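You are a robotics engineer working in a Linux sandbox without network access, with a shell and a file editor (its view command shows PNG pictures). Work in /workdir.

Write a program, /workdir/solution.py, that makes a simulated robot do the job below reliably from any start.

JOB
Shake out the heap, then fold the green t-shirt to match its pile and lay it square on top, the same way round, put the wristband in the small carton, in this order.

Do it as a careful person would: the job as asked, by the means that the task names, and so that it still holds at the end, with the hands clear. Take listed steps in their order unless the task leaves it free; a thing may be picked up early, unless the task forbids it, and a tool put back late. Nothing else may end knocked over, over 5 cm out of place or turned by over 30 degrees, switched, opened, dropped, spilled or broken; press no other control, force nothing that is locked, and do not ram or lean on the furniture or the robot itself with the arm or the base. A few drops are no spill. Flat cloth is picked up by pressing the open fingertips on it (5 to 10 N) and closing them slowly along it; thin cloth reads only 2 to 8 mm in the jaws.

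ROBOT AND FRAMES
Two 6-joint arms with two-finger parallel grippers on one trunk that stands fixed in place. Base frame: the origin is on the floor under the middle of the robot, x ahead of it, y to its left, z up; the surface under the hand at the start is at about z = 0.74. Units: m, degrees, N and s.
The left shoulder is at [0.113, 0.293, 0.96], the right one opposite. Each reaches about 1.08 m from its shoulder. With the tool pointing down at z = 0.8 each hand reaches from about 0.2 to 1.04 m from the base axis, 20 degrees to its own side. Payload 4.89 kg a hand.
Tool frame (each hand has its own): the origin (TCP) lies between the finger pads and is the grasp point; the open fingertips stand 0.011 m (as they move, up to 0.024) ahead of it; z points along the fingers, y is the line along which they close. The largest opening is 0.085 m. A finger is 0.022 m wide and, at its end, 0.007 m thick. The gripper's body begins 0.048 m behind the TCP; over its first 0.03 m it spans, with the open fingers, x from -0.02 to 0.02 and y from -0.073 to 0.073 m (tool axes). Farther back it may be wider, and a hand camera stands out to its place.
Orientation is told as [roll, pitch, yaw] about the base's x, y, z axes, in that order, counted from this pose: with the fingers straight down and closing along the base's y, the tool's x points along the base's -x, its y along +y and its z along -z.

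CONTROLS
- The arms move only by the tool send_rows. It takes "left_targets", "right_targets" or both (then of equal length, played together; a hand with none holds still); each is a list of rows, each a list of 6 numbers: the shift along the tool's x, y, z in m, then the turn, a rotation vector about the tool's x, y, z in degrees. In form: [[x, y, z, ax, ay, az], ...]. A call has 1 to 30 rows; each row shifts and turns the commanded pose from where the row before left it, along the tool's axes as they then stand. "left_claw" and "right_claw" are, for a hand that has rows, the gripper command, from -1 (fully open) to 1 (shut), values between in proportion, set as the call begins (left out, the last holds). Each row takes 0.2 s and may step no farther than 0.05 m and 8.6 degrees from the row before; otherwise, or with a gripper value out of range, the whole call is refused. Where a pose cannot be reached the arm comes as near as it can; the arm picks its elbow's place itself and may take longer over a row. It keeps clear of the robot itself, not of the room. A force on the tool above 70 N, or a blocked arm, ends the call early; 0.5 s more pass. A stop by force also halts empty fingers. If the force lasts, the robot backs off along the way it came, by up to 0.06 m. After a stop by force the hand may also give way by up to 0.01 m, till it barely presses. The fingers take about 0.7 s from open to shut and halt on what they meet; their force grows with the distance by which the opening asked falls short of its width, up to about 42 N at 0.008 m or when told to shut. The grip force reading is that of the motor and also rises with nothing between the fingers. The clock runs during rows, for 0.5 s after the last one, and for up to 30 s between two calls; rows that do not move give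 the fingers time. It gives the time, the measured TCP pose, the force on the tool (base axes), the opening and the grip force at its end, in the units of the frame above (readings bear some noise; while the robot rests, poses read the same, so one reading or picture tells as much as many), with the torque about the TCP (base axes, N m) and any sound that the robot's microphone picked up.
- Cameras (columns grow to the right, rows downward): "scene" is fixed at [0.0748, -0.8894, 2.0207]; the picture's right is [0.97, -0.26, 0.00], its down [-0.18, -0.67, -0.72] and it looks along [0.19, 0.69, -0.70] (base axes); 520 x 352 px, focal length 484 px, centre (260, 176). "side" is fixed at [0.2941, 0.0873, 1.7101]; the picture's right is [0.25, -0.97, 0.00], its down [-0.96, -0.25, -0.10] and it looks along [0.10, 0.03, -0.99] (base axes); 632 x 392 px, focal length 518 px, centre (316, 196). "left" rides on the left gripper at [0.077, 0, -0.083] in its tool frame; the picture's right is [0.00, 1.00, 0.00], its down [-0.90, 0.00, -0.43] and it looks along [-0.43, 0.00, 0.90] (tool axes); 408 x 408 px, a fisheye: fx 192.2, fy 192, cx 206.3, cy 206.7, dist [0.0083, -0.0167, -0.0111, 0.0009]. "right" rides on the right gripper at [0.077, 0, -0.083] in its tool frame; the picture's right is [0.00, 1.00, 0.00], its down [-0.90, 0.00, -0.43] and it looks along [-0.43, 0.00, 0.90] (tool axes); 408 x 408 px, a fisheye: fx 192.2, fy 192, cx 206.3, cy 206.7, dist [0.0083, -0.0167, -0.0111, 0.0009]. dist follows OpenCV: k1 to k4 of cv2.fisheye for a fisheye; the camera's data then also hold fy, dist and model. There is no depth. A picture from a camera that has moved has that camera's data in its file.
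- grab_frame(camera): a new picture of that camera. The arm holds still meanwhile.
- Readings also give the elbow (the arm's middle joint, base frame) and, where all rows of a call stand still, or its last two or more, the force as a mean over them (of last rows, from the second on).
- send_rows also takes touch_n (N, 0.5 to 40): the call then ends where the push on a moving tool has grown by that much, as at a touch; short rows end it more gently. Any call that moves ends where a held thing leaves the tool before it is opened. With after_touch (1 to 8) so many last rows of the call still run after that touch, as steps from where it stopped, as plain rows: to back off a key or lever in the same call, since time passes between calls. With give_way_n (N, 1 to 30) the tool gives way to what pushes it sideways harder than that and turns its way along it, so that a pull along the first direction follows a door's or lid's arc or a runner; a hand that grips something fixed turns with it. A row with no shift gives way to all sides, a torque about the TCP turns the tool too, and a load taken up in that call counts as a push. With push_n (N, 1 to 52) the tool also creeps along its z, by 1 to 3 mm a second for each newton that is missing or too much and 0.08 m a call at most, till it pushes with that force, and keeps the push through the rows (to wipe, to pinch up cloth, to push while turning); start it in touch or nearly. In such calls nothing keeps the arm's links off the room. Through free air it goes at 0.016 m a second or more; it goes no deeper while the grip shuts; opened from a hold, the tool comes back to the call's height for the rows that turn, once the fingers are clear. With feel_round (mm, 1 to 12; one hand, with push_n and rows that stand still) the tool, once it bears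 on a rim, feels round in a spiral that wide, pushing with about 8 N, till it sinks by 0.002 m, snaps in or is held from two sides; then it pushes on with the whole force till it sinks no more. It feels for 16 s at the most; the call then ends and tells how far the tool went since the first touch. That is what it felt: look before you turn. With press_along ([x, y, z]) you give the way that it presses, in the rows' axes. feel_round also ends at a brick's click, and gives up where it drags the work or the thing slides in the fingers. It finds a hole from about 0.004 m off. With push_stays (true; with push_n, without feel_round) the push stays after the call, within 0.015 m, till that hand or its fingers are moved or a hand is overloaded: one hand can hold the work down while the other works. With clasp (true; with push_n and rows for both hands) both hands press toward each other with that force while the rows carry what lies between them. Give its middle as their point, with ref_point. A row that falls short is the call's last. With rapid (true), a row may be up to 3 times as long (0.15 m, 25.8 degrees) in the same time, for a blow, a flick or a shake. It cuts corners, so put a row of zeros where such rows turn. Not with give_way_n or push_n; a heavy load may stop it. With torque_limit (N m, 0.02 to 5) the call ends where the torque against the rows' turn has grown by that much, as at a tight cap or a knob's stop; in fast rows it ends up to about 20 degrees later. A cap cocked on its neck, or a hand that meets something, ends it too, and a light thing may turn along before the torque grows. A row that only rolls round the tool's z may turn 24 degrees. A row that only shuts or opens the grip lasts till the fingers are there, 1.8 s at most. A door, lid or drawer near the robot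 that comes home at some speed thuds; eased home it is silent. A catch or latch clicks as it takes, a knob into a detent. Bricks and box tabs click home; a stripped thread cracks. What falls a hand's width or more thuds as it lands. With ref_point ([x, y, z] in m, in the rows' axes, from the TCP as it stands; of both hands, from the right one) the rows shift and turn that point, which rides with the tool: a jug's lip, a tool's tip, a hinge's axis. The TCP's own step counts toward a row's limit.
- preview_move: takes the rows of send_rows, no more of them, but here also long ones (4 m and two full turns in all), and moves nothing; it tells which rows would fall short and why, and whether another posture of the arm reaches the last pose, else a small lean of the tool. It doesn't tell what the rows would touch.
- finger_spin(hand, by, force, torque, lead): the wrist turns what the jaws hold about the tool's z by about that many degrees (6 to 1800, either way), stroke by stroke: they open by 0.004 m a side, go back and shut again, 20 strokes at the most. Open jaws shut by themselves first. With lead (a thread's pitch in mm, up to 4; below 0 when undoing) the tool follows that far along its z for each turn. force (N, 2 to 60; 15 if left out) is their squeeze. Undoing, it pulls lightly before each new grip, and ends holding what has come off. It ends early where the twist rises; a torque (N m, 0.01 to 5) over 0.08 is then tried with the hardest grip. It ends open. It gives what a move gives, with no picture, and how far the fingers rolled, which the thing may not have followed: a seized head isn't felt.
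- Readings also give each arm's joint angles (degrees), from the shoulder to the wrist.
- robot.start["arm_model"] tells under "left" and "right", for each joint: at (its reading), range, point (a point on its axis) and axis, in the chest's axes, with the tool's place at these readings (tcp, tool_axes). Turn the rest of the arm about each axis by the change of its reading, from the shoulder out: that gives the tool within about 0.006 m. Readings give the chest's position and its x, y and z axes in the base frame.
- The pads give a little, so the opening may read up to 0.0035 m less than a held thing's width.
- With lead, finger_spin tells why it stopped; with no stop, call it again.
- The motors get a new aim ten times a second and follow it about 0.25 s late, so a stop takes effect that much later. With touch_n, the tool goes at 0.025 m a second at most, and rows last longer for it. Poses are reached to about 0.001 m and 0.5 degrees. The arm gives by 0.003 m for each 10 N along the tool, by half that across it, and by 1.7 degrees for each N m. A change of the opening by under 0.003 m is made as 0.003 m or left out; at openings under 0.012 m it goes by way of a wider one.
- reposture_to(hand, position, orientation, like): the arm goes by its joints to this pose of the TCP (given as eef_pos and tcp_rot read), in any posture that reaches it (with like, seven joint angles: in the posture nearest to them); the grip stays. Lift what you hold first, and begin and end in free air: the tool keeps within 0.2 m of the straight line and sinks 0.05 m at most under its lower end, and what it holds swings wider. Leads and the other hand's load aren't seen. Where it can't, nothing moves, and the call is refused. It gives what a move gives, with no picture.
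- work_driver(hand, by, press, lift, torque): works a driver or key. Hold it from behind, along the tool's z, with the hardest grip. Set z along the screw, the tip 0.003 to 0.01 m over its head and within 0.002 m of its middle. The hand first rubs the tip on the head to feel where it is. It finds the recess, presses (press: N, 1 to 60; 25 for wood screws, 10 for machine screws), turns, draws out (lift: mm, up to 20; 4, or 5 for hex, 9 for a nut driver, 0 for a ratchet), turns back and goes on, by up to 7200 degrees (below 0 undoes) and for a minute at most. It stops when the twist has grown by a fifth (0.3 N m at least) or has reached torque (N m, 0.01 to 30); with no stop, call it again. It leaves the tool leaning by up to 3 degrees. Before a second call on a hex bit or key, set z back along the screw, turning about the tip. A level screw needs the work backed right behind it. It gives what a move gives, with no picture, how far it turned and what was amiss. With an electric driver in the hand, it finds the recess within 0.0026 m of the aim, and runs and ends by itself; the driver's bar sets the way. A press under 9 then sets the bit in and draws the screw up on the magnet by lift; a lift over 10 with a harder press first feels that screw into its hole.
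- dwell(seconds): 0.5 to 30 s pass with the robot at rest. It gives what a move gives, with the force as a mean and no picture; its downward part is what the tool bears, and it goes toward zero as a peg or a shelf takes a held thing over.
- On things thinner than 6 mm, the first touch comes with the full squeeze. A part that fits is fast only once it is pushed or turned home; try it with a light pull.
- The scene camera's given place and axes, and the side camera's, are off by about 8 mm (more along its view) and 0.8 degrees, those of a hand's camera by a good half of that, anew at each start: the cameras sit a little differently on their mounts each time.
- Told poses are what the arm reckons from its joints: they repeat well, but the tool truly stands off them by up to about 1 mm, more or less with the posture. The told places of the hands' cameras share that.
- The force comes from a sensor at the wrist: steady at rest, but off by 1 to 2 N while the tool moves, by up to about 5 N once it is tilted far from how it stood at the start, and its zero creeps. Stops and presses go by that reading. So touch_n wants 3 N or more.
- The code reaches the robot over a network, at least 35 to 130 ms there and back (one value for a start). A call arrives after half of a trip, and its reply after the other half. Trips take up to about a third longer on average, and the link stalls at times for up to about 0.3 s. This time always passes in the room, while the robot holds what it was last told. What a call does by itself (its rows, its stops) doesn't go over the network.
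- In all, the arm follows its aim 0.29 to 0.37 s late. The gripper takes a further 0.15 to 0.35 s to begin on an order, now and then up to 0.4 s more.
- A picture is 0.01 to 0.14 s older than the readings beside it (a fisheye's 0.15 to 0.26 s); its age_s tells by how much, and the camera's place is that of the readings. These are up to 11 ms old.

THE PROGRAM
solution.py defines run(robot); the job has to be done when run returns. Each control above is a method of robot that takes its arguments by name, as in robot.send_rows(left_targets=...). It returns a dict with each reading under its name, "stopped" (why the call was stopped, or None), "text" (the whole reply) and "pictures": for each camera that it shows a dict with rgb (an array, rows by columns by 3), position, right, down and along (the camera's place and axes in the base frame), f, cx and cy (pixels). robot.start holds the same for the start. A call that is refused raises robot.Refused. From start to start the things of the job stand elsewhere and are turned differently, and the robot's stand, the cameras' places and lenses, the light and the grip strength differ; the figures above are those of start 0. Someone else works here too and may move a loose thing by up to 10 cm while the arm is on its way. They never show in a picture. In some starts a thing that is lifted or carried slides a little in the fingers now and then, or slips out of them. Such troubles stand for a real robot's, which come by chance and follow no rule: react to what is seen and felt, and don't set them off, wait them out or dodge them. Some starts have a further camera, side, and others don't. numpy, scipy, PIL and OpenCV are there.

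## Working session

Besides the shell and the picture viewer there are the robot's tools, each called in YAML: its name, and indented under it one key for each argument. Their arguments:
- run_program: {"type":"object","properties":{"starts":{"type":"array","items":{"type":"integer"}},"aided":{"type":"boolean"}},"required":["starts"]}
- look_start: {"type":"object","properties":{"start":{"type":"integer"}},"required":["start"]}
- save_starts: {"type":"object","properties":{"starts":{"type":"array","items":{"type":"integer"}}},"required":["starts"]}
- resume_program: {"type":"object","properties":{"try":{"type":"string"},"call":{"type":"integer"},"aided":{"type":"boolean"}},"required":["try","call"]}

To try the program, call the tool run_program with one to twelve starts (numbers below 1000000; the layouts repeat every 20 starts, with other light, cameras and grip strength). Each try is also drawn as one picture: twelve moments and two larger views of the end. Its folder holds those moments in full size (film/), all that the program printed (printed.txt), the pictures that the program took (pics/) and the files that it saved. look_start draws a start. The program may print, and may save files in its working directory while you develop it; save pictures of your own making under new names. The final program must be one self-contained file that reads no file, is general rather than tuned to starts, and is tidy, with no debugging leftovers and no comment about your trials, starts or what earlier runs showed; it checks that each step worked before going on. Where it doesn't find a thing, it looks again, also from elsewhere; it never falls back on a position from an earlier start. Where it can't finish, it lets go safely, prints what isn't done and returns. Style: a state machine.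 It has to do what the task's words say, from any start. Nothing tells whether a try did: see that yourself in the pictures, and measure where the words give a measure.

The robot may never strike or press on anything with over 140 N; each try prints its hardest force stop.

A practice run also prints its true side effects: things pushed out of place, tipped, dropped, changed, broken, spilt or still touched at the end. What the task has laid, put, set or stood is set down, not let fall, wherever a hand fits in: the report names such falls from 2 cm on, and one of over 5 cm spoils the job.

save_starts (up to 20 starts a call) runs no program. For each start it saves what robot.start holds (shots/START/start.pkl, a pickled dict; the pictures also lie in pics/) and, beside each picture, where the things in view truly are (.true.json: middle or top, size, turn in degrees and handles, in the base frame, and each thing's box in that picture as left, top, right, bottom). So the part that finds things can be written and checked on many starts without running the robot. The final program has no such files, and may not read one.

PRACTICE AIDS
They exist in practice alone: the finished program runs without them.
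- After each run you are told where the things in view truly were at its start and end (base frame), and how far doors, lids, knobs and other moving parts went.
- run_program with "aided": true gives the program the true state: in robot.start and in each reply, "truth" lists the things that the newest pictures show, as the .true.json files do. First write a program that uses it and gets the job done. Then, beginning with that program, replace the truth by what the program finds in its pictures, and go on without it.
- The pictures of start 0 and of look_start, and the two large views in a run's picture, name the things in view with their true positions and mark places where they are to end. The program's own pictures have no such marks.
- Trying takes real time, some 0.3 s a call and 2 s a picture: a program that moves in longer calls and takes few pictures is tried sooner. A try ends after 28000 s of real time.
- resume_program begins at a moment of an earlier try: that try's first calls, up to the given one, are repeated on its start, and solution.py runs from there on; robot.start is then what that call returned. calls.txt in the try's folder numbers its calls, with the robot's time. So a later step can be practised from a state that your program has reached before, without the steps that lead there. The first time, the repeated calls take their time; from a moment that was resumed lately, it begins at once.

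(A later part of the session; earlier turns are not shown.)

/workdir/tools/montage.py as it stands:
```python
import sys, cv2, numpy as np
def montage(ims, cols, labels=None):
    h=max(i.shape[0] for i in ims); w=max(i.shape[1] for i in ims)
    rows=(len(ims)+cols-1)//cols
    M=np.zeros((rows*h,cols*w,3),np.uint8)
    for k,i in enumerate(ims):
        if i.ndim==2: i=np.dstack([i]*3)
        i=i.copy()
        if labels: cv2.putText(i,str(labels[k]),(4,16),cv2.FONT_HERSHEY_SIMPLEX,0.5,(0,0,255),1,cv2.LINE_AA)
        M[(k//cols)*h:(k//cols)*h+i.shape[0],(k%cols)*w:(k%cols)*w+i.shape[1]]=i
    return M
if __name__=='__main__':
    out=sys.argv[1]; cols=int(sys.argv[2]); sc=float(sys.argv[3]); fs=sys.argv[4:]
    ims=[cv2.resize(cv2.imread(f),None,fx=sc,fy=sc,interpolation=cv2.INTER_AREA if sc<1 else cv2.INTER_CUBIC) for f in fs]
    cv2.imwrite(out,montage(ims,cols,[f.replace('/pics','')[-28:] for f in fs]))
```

run_program:
  starts: [226,228,229,230,231,233,234,235,236,238,239]

```text
start 226: the program ran to its end; ended at 701 s after 386 calls; force stops 0; side effects: none; picture: runs/043_start226/film.png
truly, at the start (base frame, m): green t-shirt middle [0.456, -0.04, 0.775], its own corners (two of the hem, then the upper outer ends) [[0.537, -0.045, 0.742], [0.461, -0.063, 0.741], [0.439, 0.058, 0.741], [0.517, -0.113, 0.743]], the middle of its top edge [0.365, 0.013, 0.741], 17% lying open; wristband middle [0.317, 0.339, 0.765], turned -106.0 degrees; band carton top [0.454, 0.364, 0.744], turned -90.0 degrees; small carton middle [0.454, 0.364, 0.765], turned -90.0 degrees
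truly, at the end (base frame, m): green t-shirt middle [0.398, -0.455, 0.796], its own corners (two of the hem, then the upper outer ends) [[0.466, -0.403, 0.789], [0.499, -0.473, 0.793], [0.444, -0.474, 0.797], [0.438, -0.443, 0.793]], the middle of its top edge [0.534, -0.454, 0.781], 29% lying open; wristband middle [0.454, 0.366, 0.769], turned -108.0 degrees; band carton top [0.454, 0.364, 0.744], turned -90.0 degrees; folded green t-shirt middle [0.411, -0.452, 0.771], turned -83.0 degrees; folded green t-shirt middle [0.423, -0.443, 0.75], turned -86.0 degrees
stack: the t-shirt is not folded square
Done.

start 228: the program ran to its end; ended at 347 s after 322 calls; force stops 0; side effects: none; picture: runs/043_start228/film.png
truly, at the start (base frame, m): green t-shirt middle [0.455, -0.018, 0.777], its own corners (two of the hem, then the upper outer ends) [[0.443, 0.05, 0.742], [0.473, 0.005, 0.742], [0.465, -0.129, 0.741], [0.392, -0.004, 0.745]], the middle of its top edge [0.448, -0.052, 0.797], 16% lying open; wristband middle [0.342, 0.277, 0.765], turned -105.0 degrees; band carton top [0.484, 0.363, 0.744], turned -71.0 degrees; small carton middle [0.484, 0.363, 0.765], turned -71.0 degrees
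truly, at the end (base frame, m): green t-shirt middle [0.558, -0.066, 0.747], its own corners (two of the hem, then the upper outer ends) [[0.801, -0.025, 0.763], [0.798, -0.156, 0.759], [0.467, -0.044, 0.75], [0.41, -0.067, 0.757]], the middle of its top edge [0.343, -0.047, 0.742], 55% lying open; wristband middle [0.342, 0.277, 0.765], turned -105.0 degrees; band carton top [0.484, 0.363, 0.744], turned -71.0 degrees; folded green t-shirt middle [0.404, -0.454, 0.771], turned -93.0 degrees; folded green t-shirt middle [0.414, -0.454, 0.75], turned -96.0 degrees
fold_side: an arm fell short
shake: the arms would meet
shake: the arms would meet
shake: the arms would meet
shake: the arms would meet
shake: the arms would meet
shake: the arms would meet
shake: the arms would meet
shake: the arms would meet
shake: the arms would meet
shake: the arms would meet
shake: the arms would meet
shake: the arms would meet
shake: the arms would meet
shake: the arms would meet
shake: the arms would meet
shake: the arms would meet
shake: the arms would meet
shake: the arms would meet
shake: the arms would meet
shake: the arms would meet
shake: the arms would meet
shake: the arms would meet
shake: the arms would meet
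shake: the arms would meet
shake: the arms would meet
shake: the arms would meet
shake: the arms would meet
shake: the arms would meet
shake: the arms would meet
shake: the arms would meet
shake: the arms would meet
shake: the arms would meet
shake: the arms would meet
shake: the arms would meet
shake: the arms would meet
shake: the arms would meet
shake: the arms would meet
shake: the arms would meet
shake: the arms would meet
shake: the arms would meet
shake: the arms would meet
shake: the arms would meet
shake: the arms would meet
Not done: shaking out the heap; folding the t-shirt; laying it on its pile; putting the wristband in the carton

start 229: the program ran to its end; ended at 359 s after 207 calls; force stops 0; side effects: none; picture: runs/043_start229/film.png
truly, at the start (base frame, m): green t-shirt middle [0.474, -0.02, 0.775], its own corners (two of the hem, then the upper outer ends) [[0.393, -0.015, 0.742], [0.469, 0.003, 0.741], [0.491, -0.118, 0.741], [0.413, 0.053, 0.743]], the middle of its top edge [0.565, -0.073, 0.741], 17% lying open; wristband middle [0.358, 0.327, 0.765], turned -85.0 degrees; band carton top [0.456, 0.303, 0.744], turned -86.0 degrees; small carton middle [0.456, 0.303, 0.765], turned -86.0 degrees
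truly, at the end (base frame, m): green t-shirt middle [0.412, -0.435, 0.795], its own corners (two of the hem, then the upper outer ends) [[0.503, -0.402, 0.792], [0.498, -0.516, 0.794], [0.446, -0.421, 0.789], [0.473, -0.444, 0.79]], the middle of its top edge [0.535, -0.484, 0.783], 30% lying open; wristband middle [0.457, 0.304, 0.769], turned -81.0 degrees; band carton top [0.457, 0.3, 0.744], turned -86.0 degrees; folded green t-shirt middle [0.427, -0.438, 0.771], turned -102.0 degrees; folded green t-shirt middle [0.436, -0.44, 0.75], turned -105.0 degrees
Done.

start 230: the program ran to its end; ended at 242 s after 141 calls; force stops 0; side effects: none; picture: runs/043_start230/film.png
truly, at the start (base frame, m): green t-shirt middle [0.474, -0.02, 0.775], its own corners (two of the hem, then the upper outer ends) [[0.393, -0.015, 0.742], [0.469, 0.003, 0.741], [0.491, -0.118, 0.741], [0.413, 0.053, 0.743]], the middle of its top edge [0.565, -0.073, 0.741], 17% lying open; wristband middle [0.32, 0.301, 0.765], turned -91.0 degrees; band carton top [0.501, 0.356, 0.744], turned -61.0 degrees; small carton middle [0.501, 0.356, 0.765], turned -61.0 degrees
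truly, at the end (base frame, m): green t-shirt middle [0.401, -0.458, 0.796], its own corners (two of the hem, then the upper outer ends) [[0.49, -0.411, 0.79], [0.487, -0.536, 0.798], [0.448, -0.482, 0.796], [0.426, -0.424, 0.8]], the middle of its top edge [0.53, -0.451, 0.78], 29% lying open; wristband middle [0.502, 0.356, 0.769], turned -63.0 degrees; band carton top [0.501, 0.356, 0.744], turned -61.0 degrees; folded green t-shirt middle [0.411, -0.461, 0.771], turned -83.0 degrees; folded green t-shirt middle [0.423, -0.452, 0.75], turned -86.0 degrees
Done.

start 231: the program ran to its end; ended at 312 s after 177 calls; force stops 0; side effects: none; picture: runs/043_start231/film.png
truly, at the start (base frame, m): green t-shirt middle [0.456, -0.04, 0.775], its own corners (two of the hem, then the upper outer ends) [[0.537, -0.045, 0.742], [0.461, -0.063, 0.741], [0.439, 0.058, 0.741], [0.517, -0.113, 0.743]], the middle of its top edge [0.365, 0.013, 0.741], 17% lying open; wristband middle [0.339, 0.307, 0.765], turned -69.0 degrees; band carton top [0.515, 0.293, 0.744], turned -86.0 degrees; small carton middle [0.515, 0.293, 0.765], turned -86.0 degrees
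truly, at the end (base frame, m): green t-shirt middle [0.391, -0.451, 0.796], its own corners (two of the hem, then the upper outer ends) [[0.479, -0.371, 0.795], [0.481, -0.529, 0.79], [0.443, -0.494, 0.797], [0.41, -0.442, 0.793]], the middle of its top edge [0.524, -0.458, 0.783], 30% lying open; wristband middle [0.515, 0.293, 0.769], turned -66.0 degrees; band carton top [0.515, 0.293, 0.744], turned -86.0 degrees; folded green t-shirt middle [0.404, -0.451, 0.771], turned -91.0 degrees; folded green t-shirt middle [0.413, -0.449, 0.75], turned -94.0 degrees
Done.

start 233: the program ran to its end; ended at 264 s after 149 calls; force stops 0; side effects: none; picture: runs/043_start233/film.png
truly, at the start (base frame, m): green t-shirt middle [0.505, 0.082, 0.777], its own corners (two of the hem, then the upper outer ends) [[0.493, 0.15, 0.742], [0.523, 0.105, 0.742], [0.515, -0.029, 0.741], [0.442, 0.096, 0.745]], the middle of its top edge [0.498, 0.048, 0.797], 16% lying open; wristband middle [0.38, 0.408, 0.765], turned -78.0 degrees; band carton top [0.533, 0.443, 0.744], turned -75.0 degrees; small carton middle [0.533, 0.443, 0.765], turned -75.0 degrees
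truly, at the end (base frame, m): green t-shirt middle [0.436, -0.34, 0.796], its own corners (two of the hem, then the upper outer ends) [[0.526, -0.268, 0.788], [0.509, -0.414, 0.788], [0.476, -0.356, 0.787], [0.474, -0.357, 0.808]], the middle of its top edge [0.571, -0.376, 0.774], 31% lying open; wristband middle [0.535, 0.445, 0.769], turned -59.0 degrees; band carton top [0.533, 0.443, 0.744], turned -75.0 degrees; folded green t-shirt middle [0.445, -0.336, 0.771], turned -94.0 degrees; folded green t-shirt middle [0.455, -0.336, 0.75], turned -96.0 degrees
Done.

start 234: the program ran to its end; ended at 394 s after 216 calls; force stops 0; side effects: none; picture: runs/043_start234/film.png
truly, at the start (base frame, m): green t-shirt middle [0.475, -0.042, 0.777], its own corners (two of the hem, then the upper outer ends) [[0.487, -0.11, 0.742], [0.457, -0.065, 0.742], [0.465, 0.069, 0.741], [0.538, -0.056, 0.745]], the middle of its top edge [0.482, -0.008, 0.797], 16% lying open; wristband middle [0.321, 0.316, 0.765], turned -97.0 degrees; band carton top [0.481, 0.329, 0.744], turned -65.0 degrees; small carton middle [0.481, 0.329, 0.765], turned -65.0 degrees
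truly, at the end (base frame, m): green t-shirt middle [0.423, -0.416, 0.796], its own corners (two of the hem, then the upper outer ends) [[0.493, -0.383, 0.783], [0.509, -0.487, 0.799], [0.458, -0.431, 0.789], [0.487, -0.435, 0.802]], the middle of its top edge [0.554, -0.447, 0.783], 30% lying open; wristband middle [0.482, 0.329, 0.769], turned -73.0 degrees; band carton top [0.481, 0.329, 0.744], turned -65.0 degrees; folded green t-shirt middle [0.438, -0.42, 0.771], turned -97.0 degrees; folded green t-shirt middle [0.448, -0.424, 0.75], turned -100.0 degrees
Done.

start 235: the program ran to its end; ended at 868 s after 457 calls; force stops 0; side effects: none; picture: runs/043_start235/film.png
truly, at the start (base frame, m): green t-shirt middle [0.424, -0.02, 0.775], its own corners (two of the hem, then the upper outer ends) [[0.343, -0.015, 0.742], [0.419, 0.003, 0.741], [0.441, -0.118, 0.741], [0.363, 0.053, 0.743]], the middle of its top edge [0.515, -0.073, 0.741], 17% lying open; wristband middle [0.335, 0.302, 0.765], turned -119.0 degrees; band carton top [0.47, 0.353, 0.744], turned -71.0 degrees; small carton middle [0.47, 0.353, 0.765], turned -71.0 degrees
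truly, at the end (base frame, m): green t-shirt middle [0.355, -0.429, 0.795], its own corners (two of the hem, then the upper outer ends) [[0.435, -0.371, 0.799], [0.441, -0.505, 0.787], [0.399, -0.415, 0.787], [0.422, -0.467, 0.802]], the middle of its top edge [0.491, -0.449, 0.778], 31% lying open; wristband middle [0.471, 0.353, 0.769], turned -98.0 degrees; band carton top [0.47, 0.353, 0.744], turned -71.0 degrees; folded green t-shirt middle [0.365, -0.432, 0.771], turned -95.0 degrees; folded green t-shirt middle [0.374, -0.434, 0.75], turned -98.0 degrees
inspect: the t-shirt does not lie neatly on the pile and is done again
Done.

start 236: the program ran to its end; ended at 608 s after 319 calls; force stops 0; side effects: none; picture: runs/043_start236/film.png
truly, at the start (base frame, m): green t-shirt middle [0.474, -0.02, 0.775], its own corners (two of the hem, then the upper outer ends) [[0.393, -0.015, 0.742], [0.469, 0.003, 0.741], [0.491, -0.118, 0.741], [0.413, 0.053, 0.743]], the middle of its top edge [0.565, -0.073, 0.741], 17% lying open; wristband middle [0.319, 0.338, 0.765], turned -73.0 degrees; band carton top [0.495, 0.312, 0.744], turned -104.0 degrees; small carton middle [0.495, 0.312, 0.765], turned -104.0 degrees
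truly, at the end (base frame, m): green t-shirt middle [0.407, -0.437, 0.797], its own corners (two of the hem, then the upper outer ends) [[0.475, -0.376, 0.787], [0.518, -0.476, 0.794], [0.457, -0.446, 0.795], [0.46, -0.409, 0.795]], the middle of its top edge [0.535, -0.402, 0.781], 29% lying open; wristband middle [0.497, 0.312, 0.769], turned -87.0 degrees; band carton top [0.495, 0.312, 0.744], turned -104.0 degrees; folded green t-shirt middle [0.419, -0.432, 0.771], turned -74.0 degrees; folded green t-shirt middle [0.429, -0.419, 0.75], turned -76.0 degrees
inspect: the t-shirt does not lie neatly on the pile and is done again
pull_apart: stopped in row 13 (left hand): the held thing left the tool; the commanded pose is now the measured one
Done.

start 238: the program ran to its end; ended at 461 s after 257 calls; force stops 0; side effects: none; picture: runs/043_start238/film.png
truly, at the start (base frame, m): green t-shirt middle [0.455, -0.018, 0.777], its own corners (two of the hem, then the upper outer ends) [[0.443, 0.05, 0.742], [0.473, 0.005, 0.742], [0.465, -0.129, 0.741], [0.392, -0.004, 0.745]], the middle of its top edge [0.448, -0.052, 0.797], 16% lying open; wristband middle [0.335, 0.325, 0.765], turned -90.0 degrees; band carton top [0.461, 0.324, 0.744], turned -105.0 degrees; small carton middle [0.461, 0.324, 0.765], turned -105.0 degrees
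truly, at the end (base frame, m): green t-shirt middle [0.408, -0.423, 0.795], its own corners (two of the hem, then the upper outer ends) [[0.491, -0.345, 0.786], [0.505, -0.473, 0.788], [0.455, -0.422, 0.799], [0.477, -0.396, 0.787]], the middle of its top edge [0.546, -0.435, 0.78], 30% lying open; wristband middle [0.462, 0.326, 0.769], turned -105.0 degrees; band carton top [0.461, 0.325, 0.744], turned -105.0 degrees; folded green t-shirt middle [0.423, -0.423, 0.771], turned -87.0 degrees; folded green t-shirt middle [0.433, -0.417, 0.75], turned -89.0 degrees
Done.

start 239: the program ran to its end; ended at 528 s after 287 calls; force stops 0; side effects: none; picture: runs/043_start239/film.png
truly, at the start (base frame, m): green t-shirt middle [0.474, -0.02, 0.775], its own corners (two of the hem, then the upper outer ends) [[0.393, -0.015, 0.742], [0.469, 0.003, 0.741], [0.491, -0.118, 0.741], [0.413, 0.053, 0.743]], the middle of its top edge [0.565, -0.073, 0.741], 17% lying open; wristband middle [0.317, 0.274, 0.765], turned -70.0 degrees; band carton top [0.472, 0.297, 0.744], turned -125.0 degrees; small carton middle [0.472, 0.297, 0.765], turned -125.0 degrees
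truly, at the end (base frame, m): green t-shirt middle [0.42, -0.461, 0.797], its own corners (two of the hem, then the upper outer ends) [[0.49, -0.434, 0.795], [0.504, -0.492, 0.794], [0.456, -0.466, 0.804], [0.47, -0.424, 0.799]], the middle of its top edge [0.553, -0.484, 0.779], 30% lying open; wristband middle [0.473, 0.3, 0.769], turned -107.0 degrees; band carton top [0.472, 0.297, 0.744], turned -125.0 degrees; folded green t-shirt middle [0.432, -0.463, 0.771], turned -95.0 degrees; folded green t-shirt middle [0.441, -0.465, 0.75], turned -98.0 degrees
inspect: the t-shirt does not lie neatly on the pile and is done again
Done.
```

```bash
cd /workdir; timeout 100 python tmp/t40.py 043; awk '$2>120 && $2<260' runs/043_start228/calls.txt | head -70 | tr '\n' ';'; ls runs/043_start228/pics | grep png | head -50 | tr '\n' ' '
```

```text
043_start226 usual [-6. -3. -1. -1.] farthest [-3.  6.  1.  0.] size [208. 241.] print [ -7. -29.] creases 0
043_start229 usual [-4. -6.  2.  1.] farthest [-3.  3.  4.  5.] size [213. 239.] print [  2. -34.] creases 0
043_start230 usual [-2. -4. -5. -4.] farthest [6. 2. 1. 0.] size [209. 236.] print [  6. -28.] creases 0
043_start231 usual [ 1. -4.  1. -1.] farthest [ 6.  0.  3. -0.] size [217. 239.] print [  7. -20.] creases 0
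043_start233 usual [-4.  3.  2. -1.] farthest [-2. 11.  9.  2.] size [214. 245.] print [  2. -17.] creases 0
043_start234 usual [-4. -8. -4.  1.] farthest [-2. -1.  1.  3.] size [207. 237.] print [ -1. -30.] creases 0
043_start235 usual [ 1.  4.  1. -1.] farthest [ 7. 11.  5.  3.] size [218. 247.] print [ 11. -26.] creases 0
043_start236 usual [ -3.  -3. -10.  -2.] farthest [ 1.  4. -6.  3.] size [201. 239.] print [  4. -22.] creases 0
043_start238 usual [1. 2. 1. 6.] farthest [ 7. 12.  2.  7.] size [217. 252.] print [  3. -29.] creases 0
043_start239 usual [-8. -3. -5. -5.] farthest [-5.  3. -5.  1.] size [202. 236.] print [  6. -23.] creases 0
72 121.5 s send_rows;73 124.2 s send_rows;74 125.3 s dwell;75 125.3 s grab_frame;76 125.4 s grab_frame;77 128.4 s send_rows;78 129.9 s send_rows;79 131.3 s send_rows;80 133.4 s send_rows;81 136.2 s send_rows;82 137.2 s dwell;83 137.3 s grab_frame;84 137.4 s grab_frame;85 140.8 s send_rows;86 142.8 s send_rows;87 146.1 s send_rows;88 147.6 s send_rows;89 149.1 s send_rows;90 150.5 s send_rows;91 153.1 s send_rows;92 154.1 s dwell;93 154.2 s grab_frame;94 157.2 s send_rows;95 158.7 s send_rows;96 161.8 s send_rows;97 163.1 s send_rows;98 164.6 s send_rows;99 166.7 s send_rows;100 169.2 s send_rows;101 170.5 s send_rows;102 171.8 s send_rows;103 172.9 s dwell;104 172.9 s grab_frame;105 173.0 s grab_frame;106 174.5 s send_rows;107 175.8 s send_rows;108 176.9 s dwell;109 176.9 s grab_frame;110 177.0 s grab_frame;111 178.4 s send_rows;112 179.9 s send_rows;113 180.9 s dwell;114 181.0 s grab_frame;115 181.0 s grab_frame;116 182.6 s send_rows;117 184.0 s send_rows;118 185.0 s dwell;119 185.1 s grab_frame;120 185.1 s grab_frame;121 186.6 s send_rows;122 187.9 s send_rows;123 189.0 s dwell;124 189.0 s grab_frame;125 189.1 s grab_frame;126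 191.5 s send_rows;127 192.8 s send_rows;128 193.9 s dwell;129 193.9 s grab_frame;130 194.0 s grab_frame;131 195.4 s send_rows;132 196.8 s send_rows;133 197.8 s dwell;134 197.9 s grab_frame;135 197.9 s grab_frame;136 199.4 s send_rows;137 200.7 s send_rows;138 201.8 s dwell;139 201.8 s grab_frame;140 201.9 s grab_frame;141 203.3 s send_rows;000_left.png 000_right.png 000_scene.png 000_side.png 003_left.png 004_right.png 005_left.png 006_right.png 010_right.png 016_left.png 020_left.png 021_right.png 024_left.png 025_right.png 029_left.png 030_right.png 031_left.png 040_left.png 054_right.png 055_left.png 064_left.png 077_right.png 078_left.png 093_right.png 094_left.png 103_right.png 104_left.png 115_left.png 128_right.png 129_left.png 133_right.png 134_left.png 139_right.png 140_left.png 144_right.png 145_left.png 149_right.png 150_left.png 155_right.png 156_left.png 160_right.png 161_left.png 166_right.png 167_left.png 171_right.png 172_left.png 176_right.png 177_left.png 182_right.png 183_left.png 
```

View /workdir/tmp/m.png

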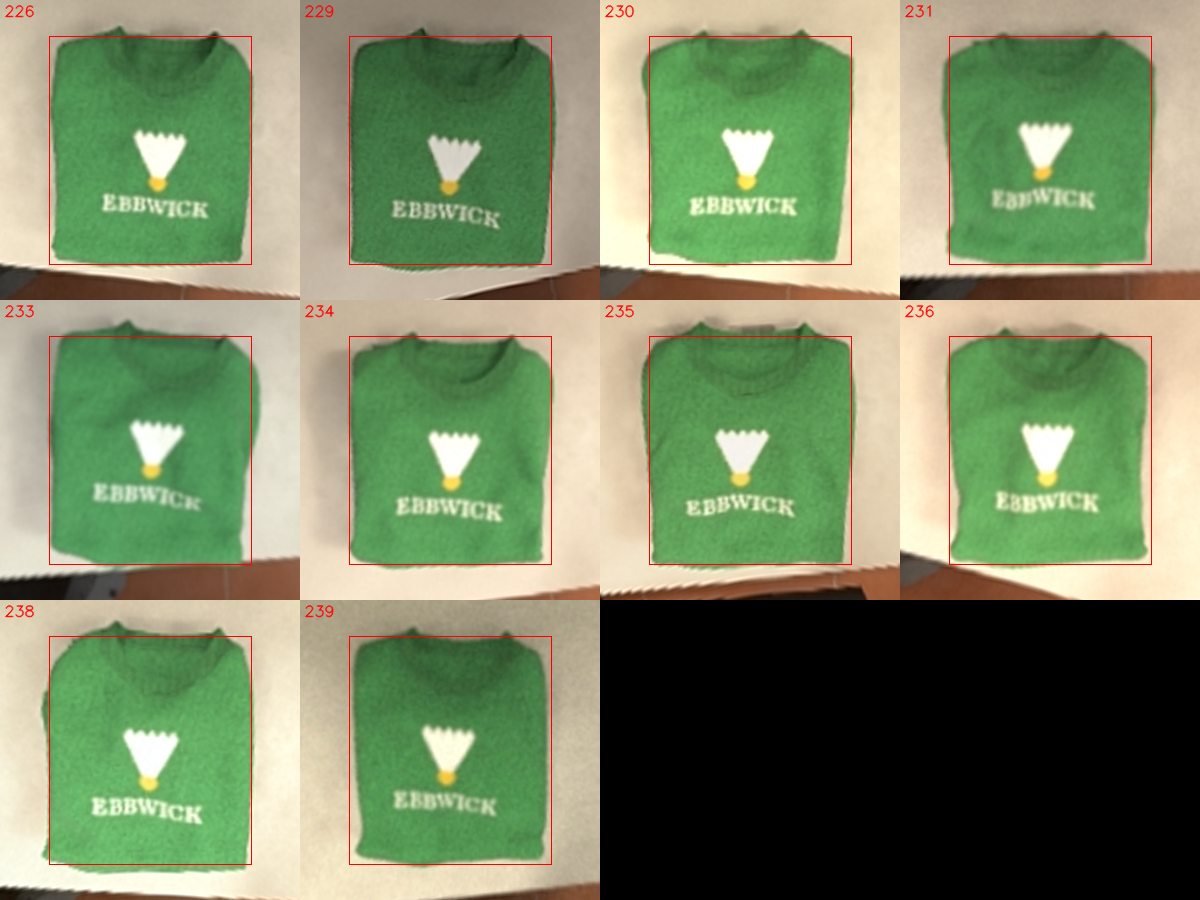

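View /workdir/runs/043_start228/film.png

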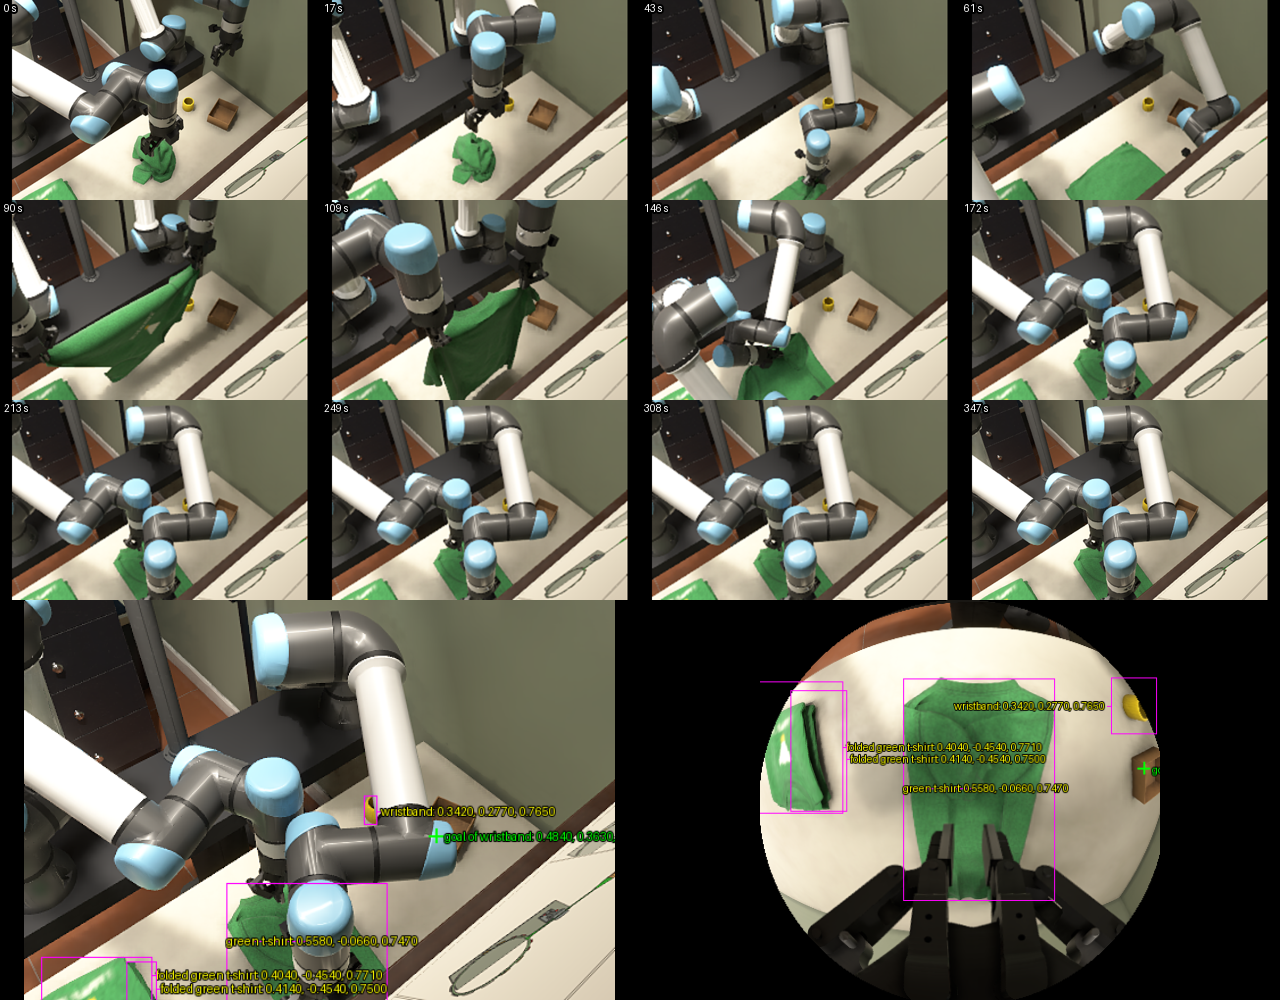

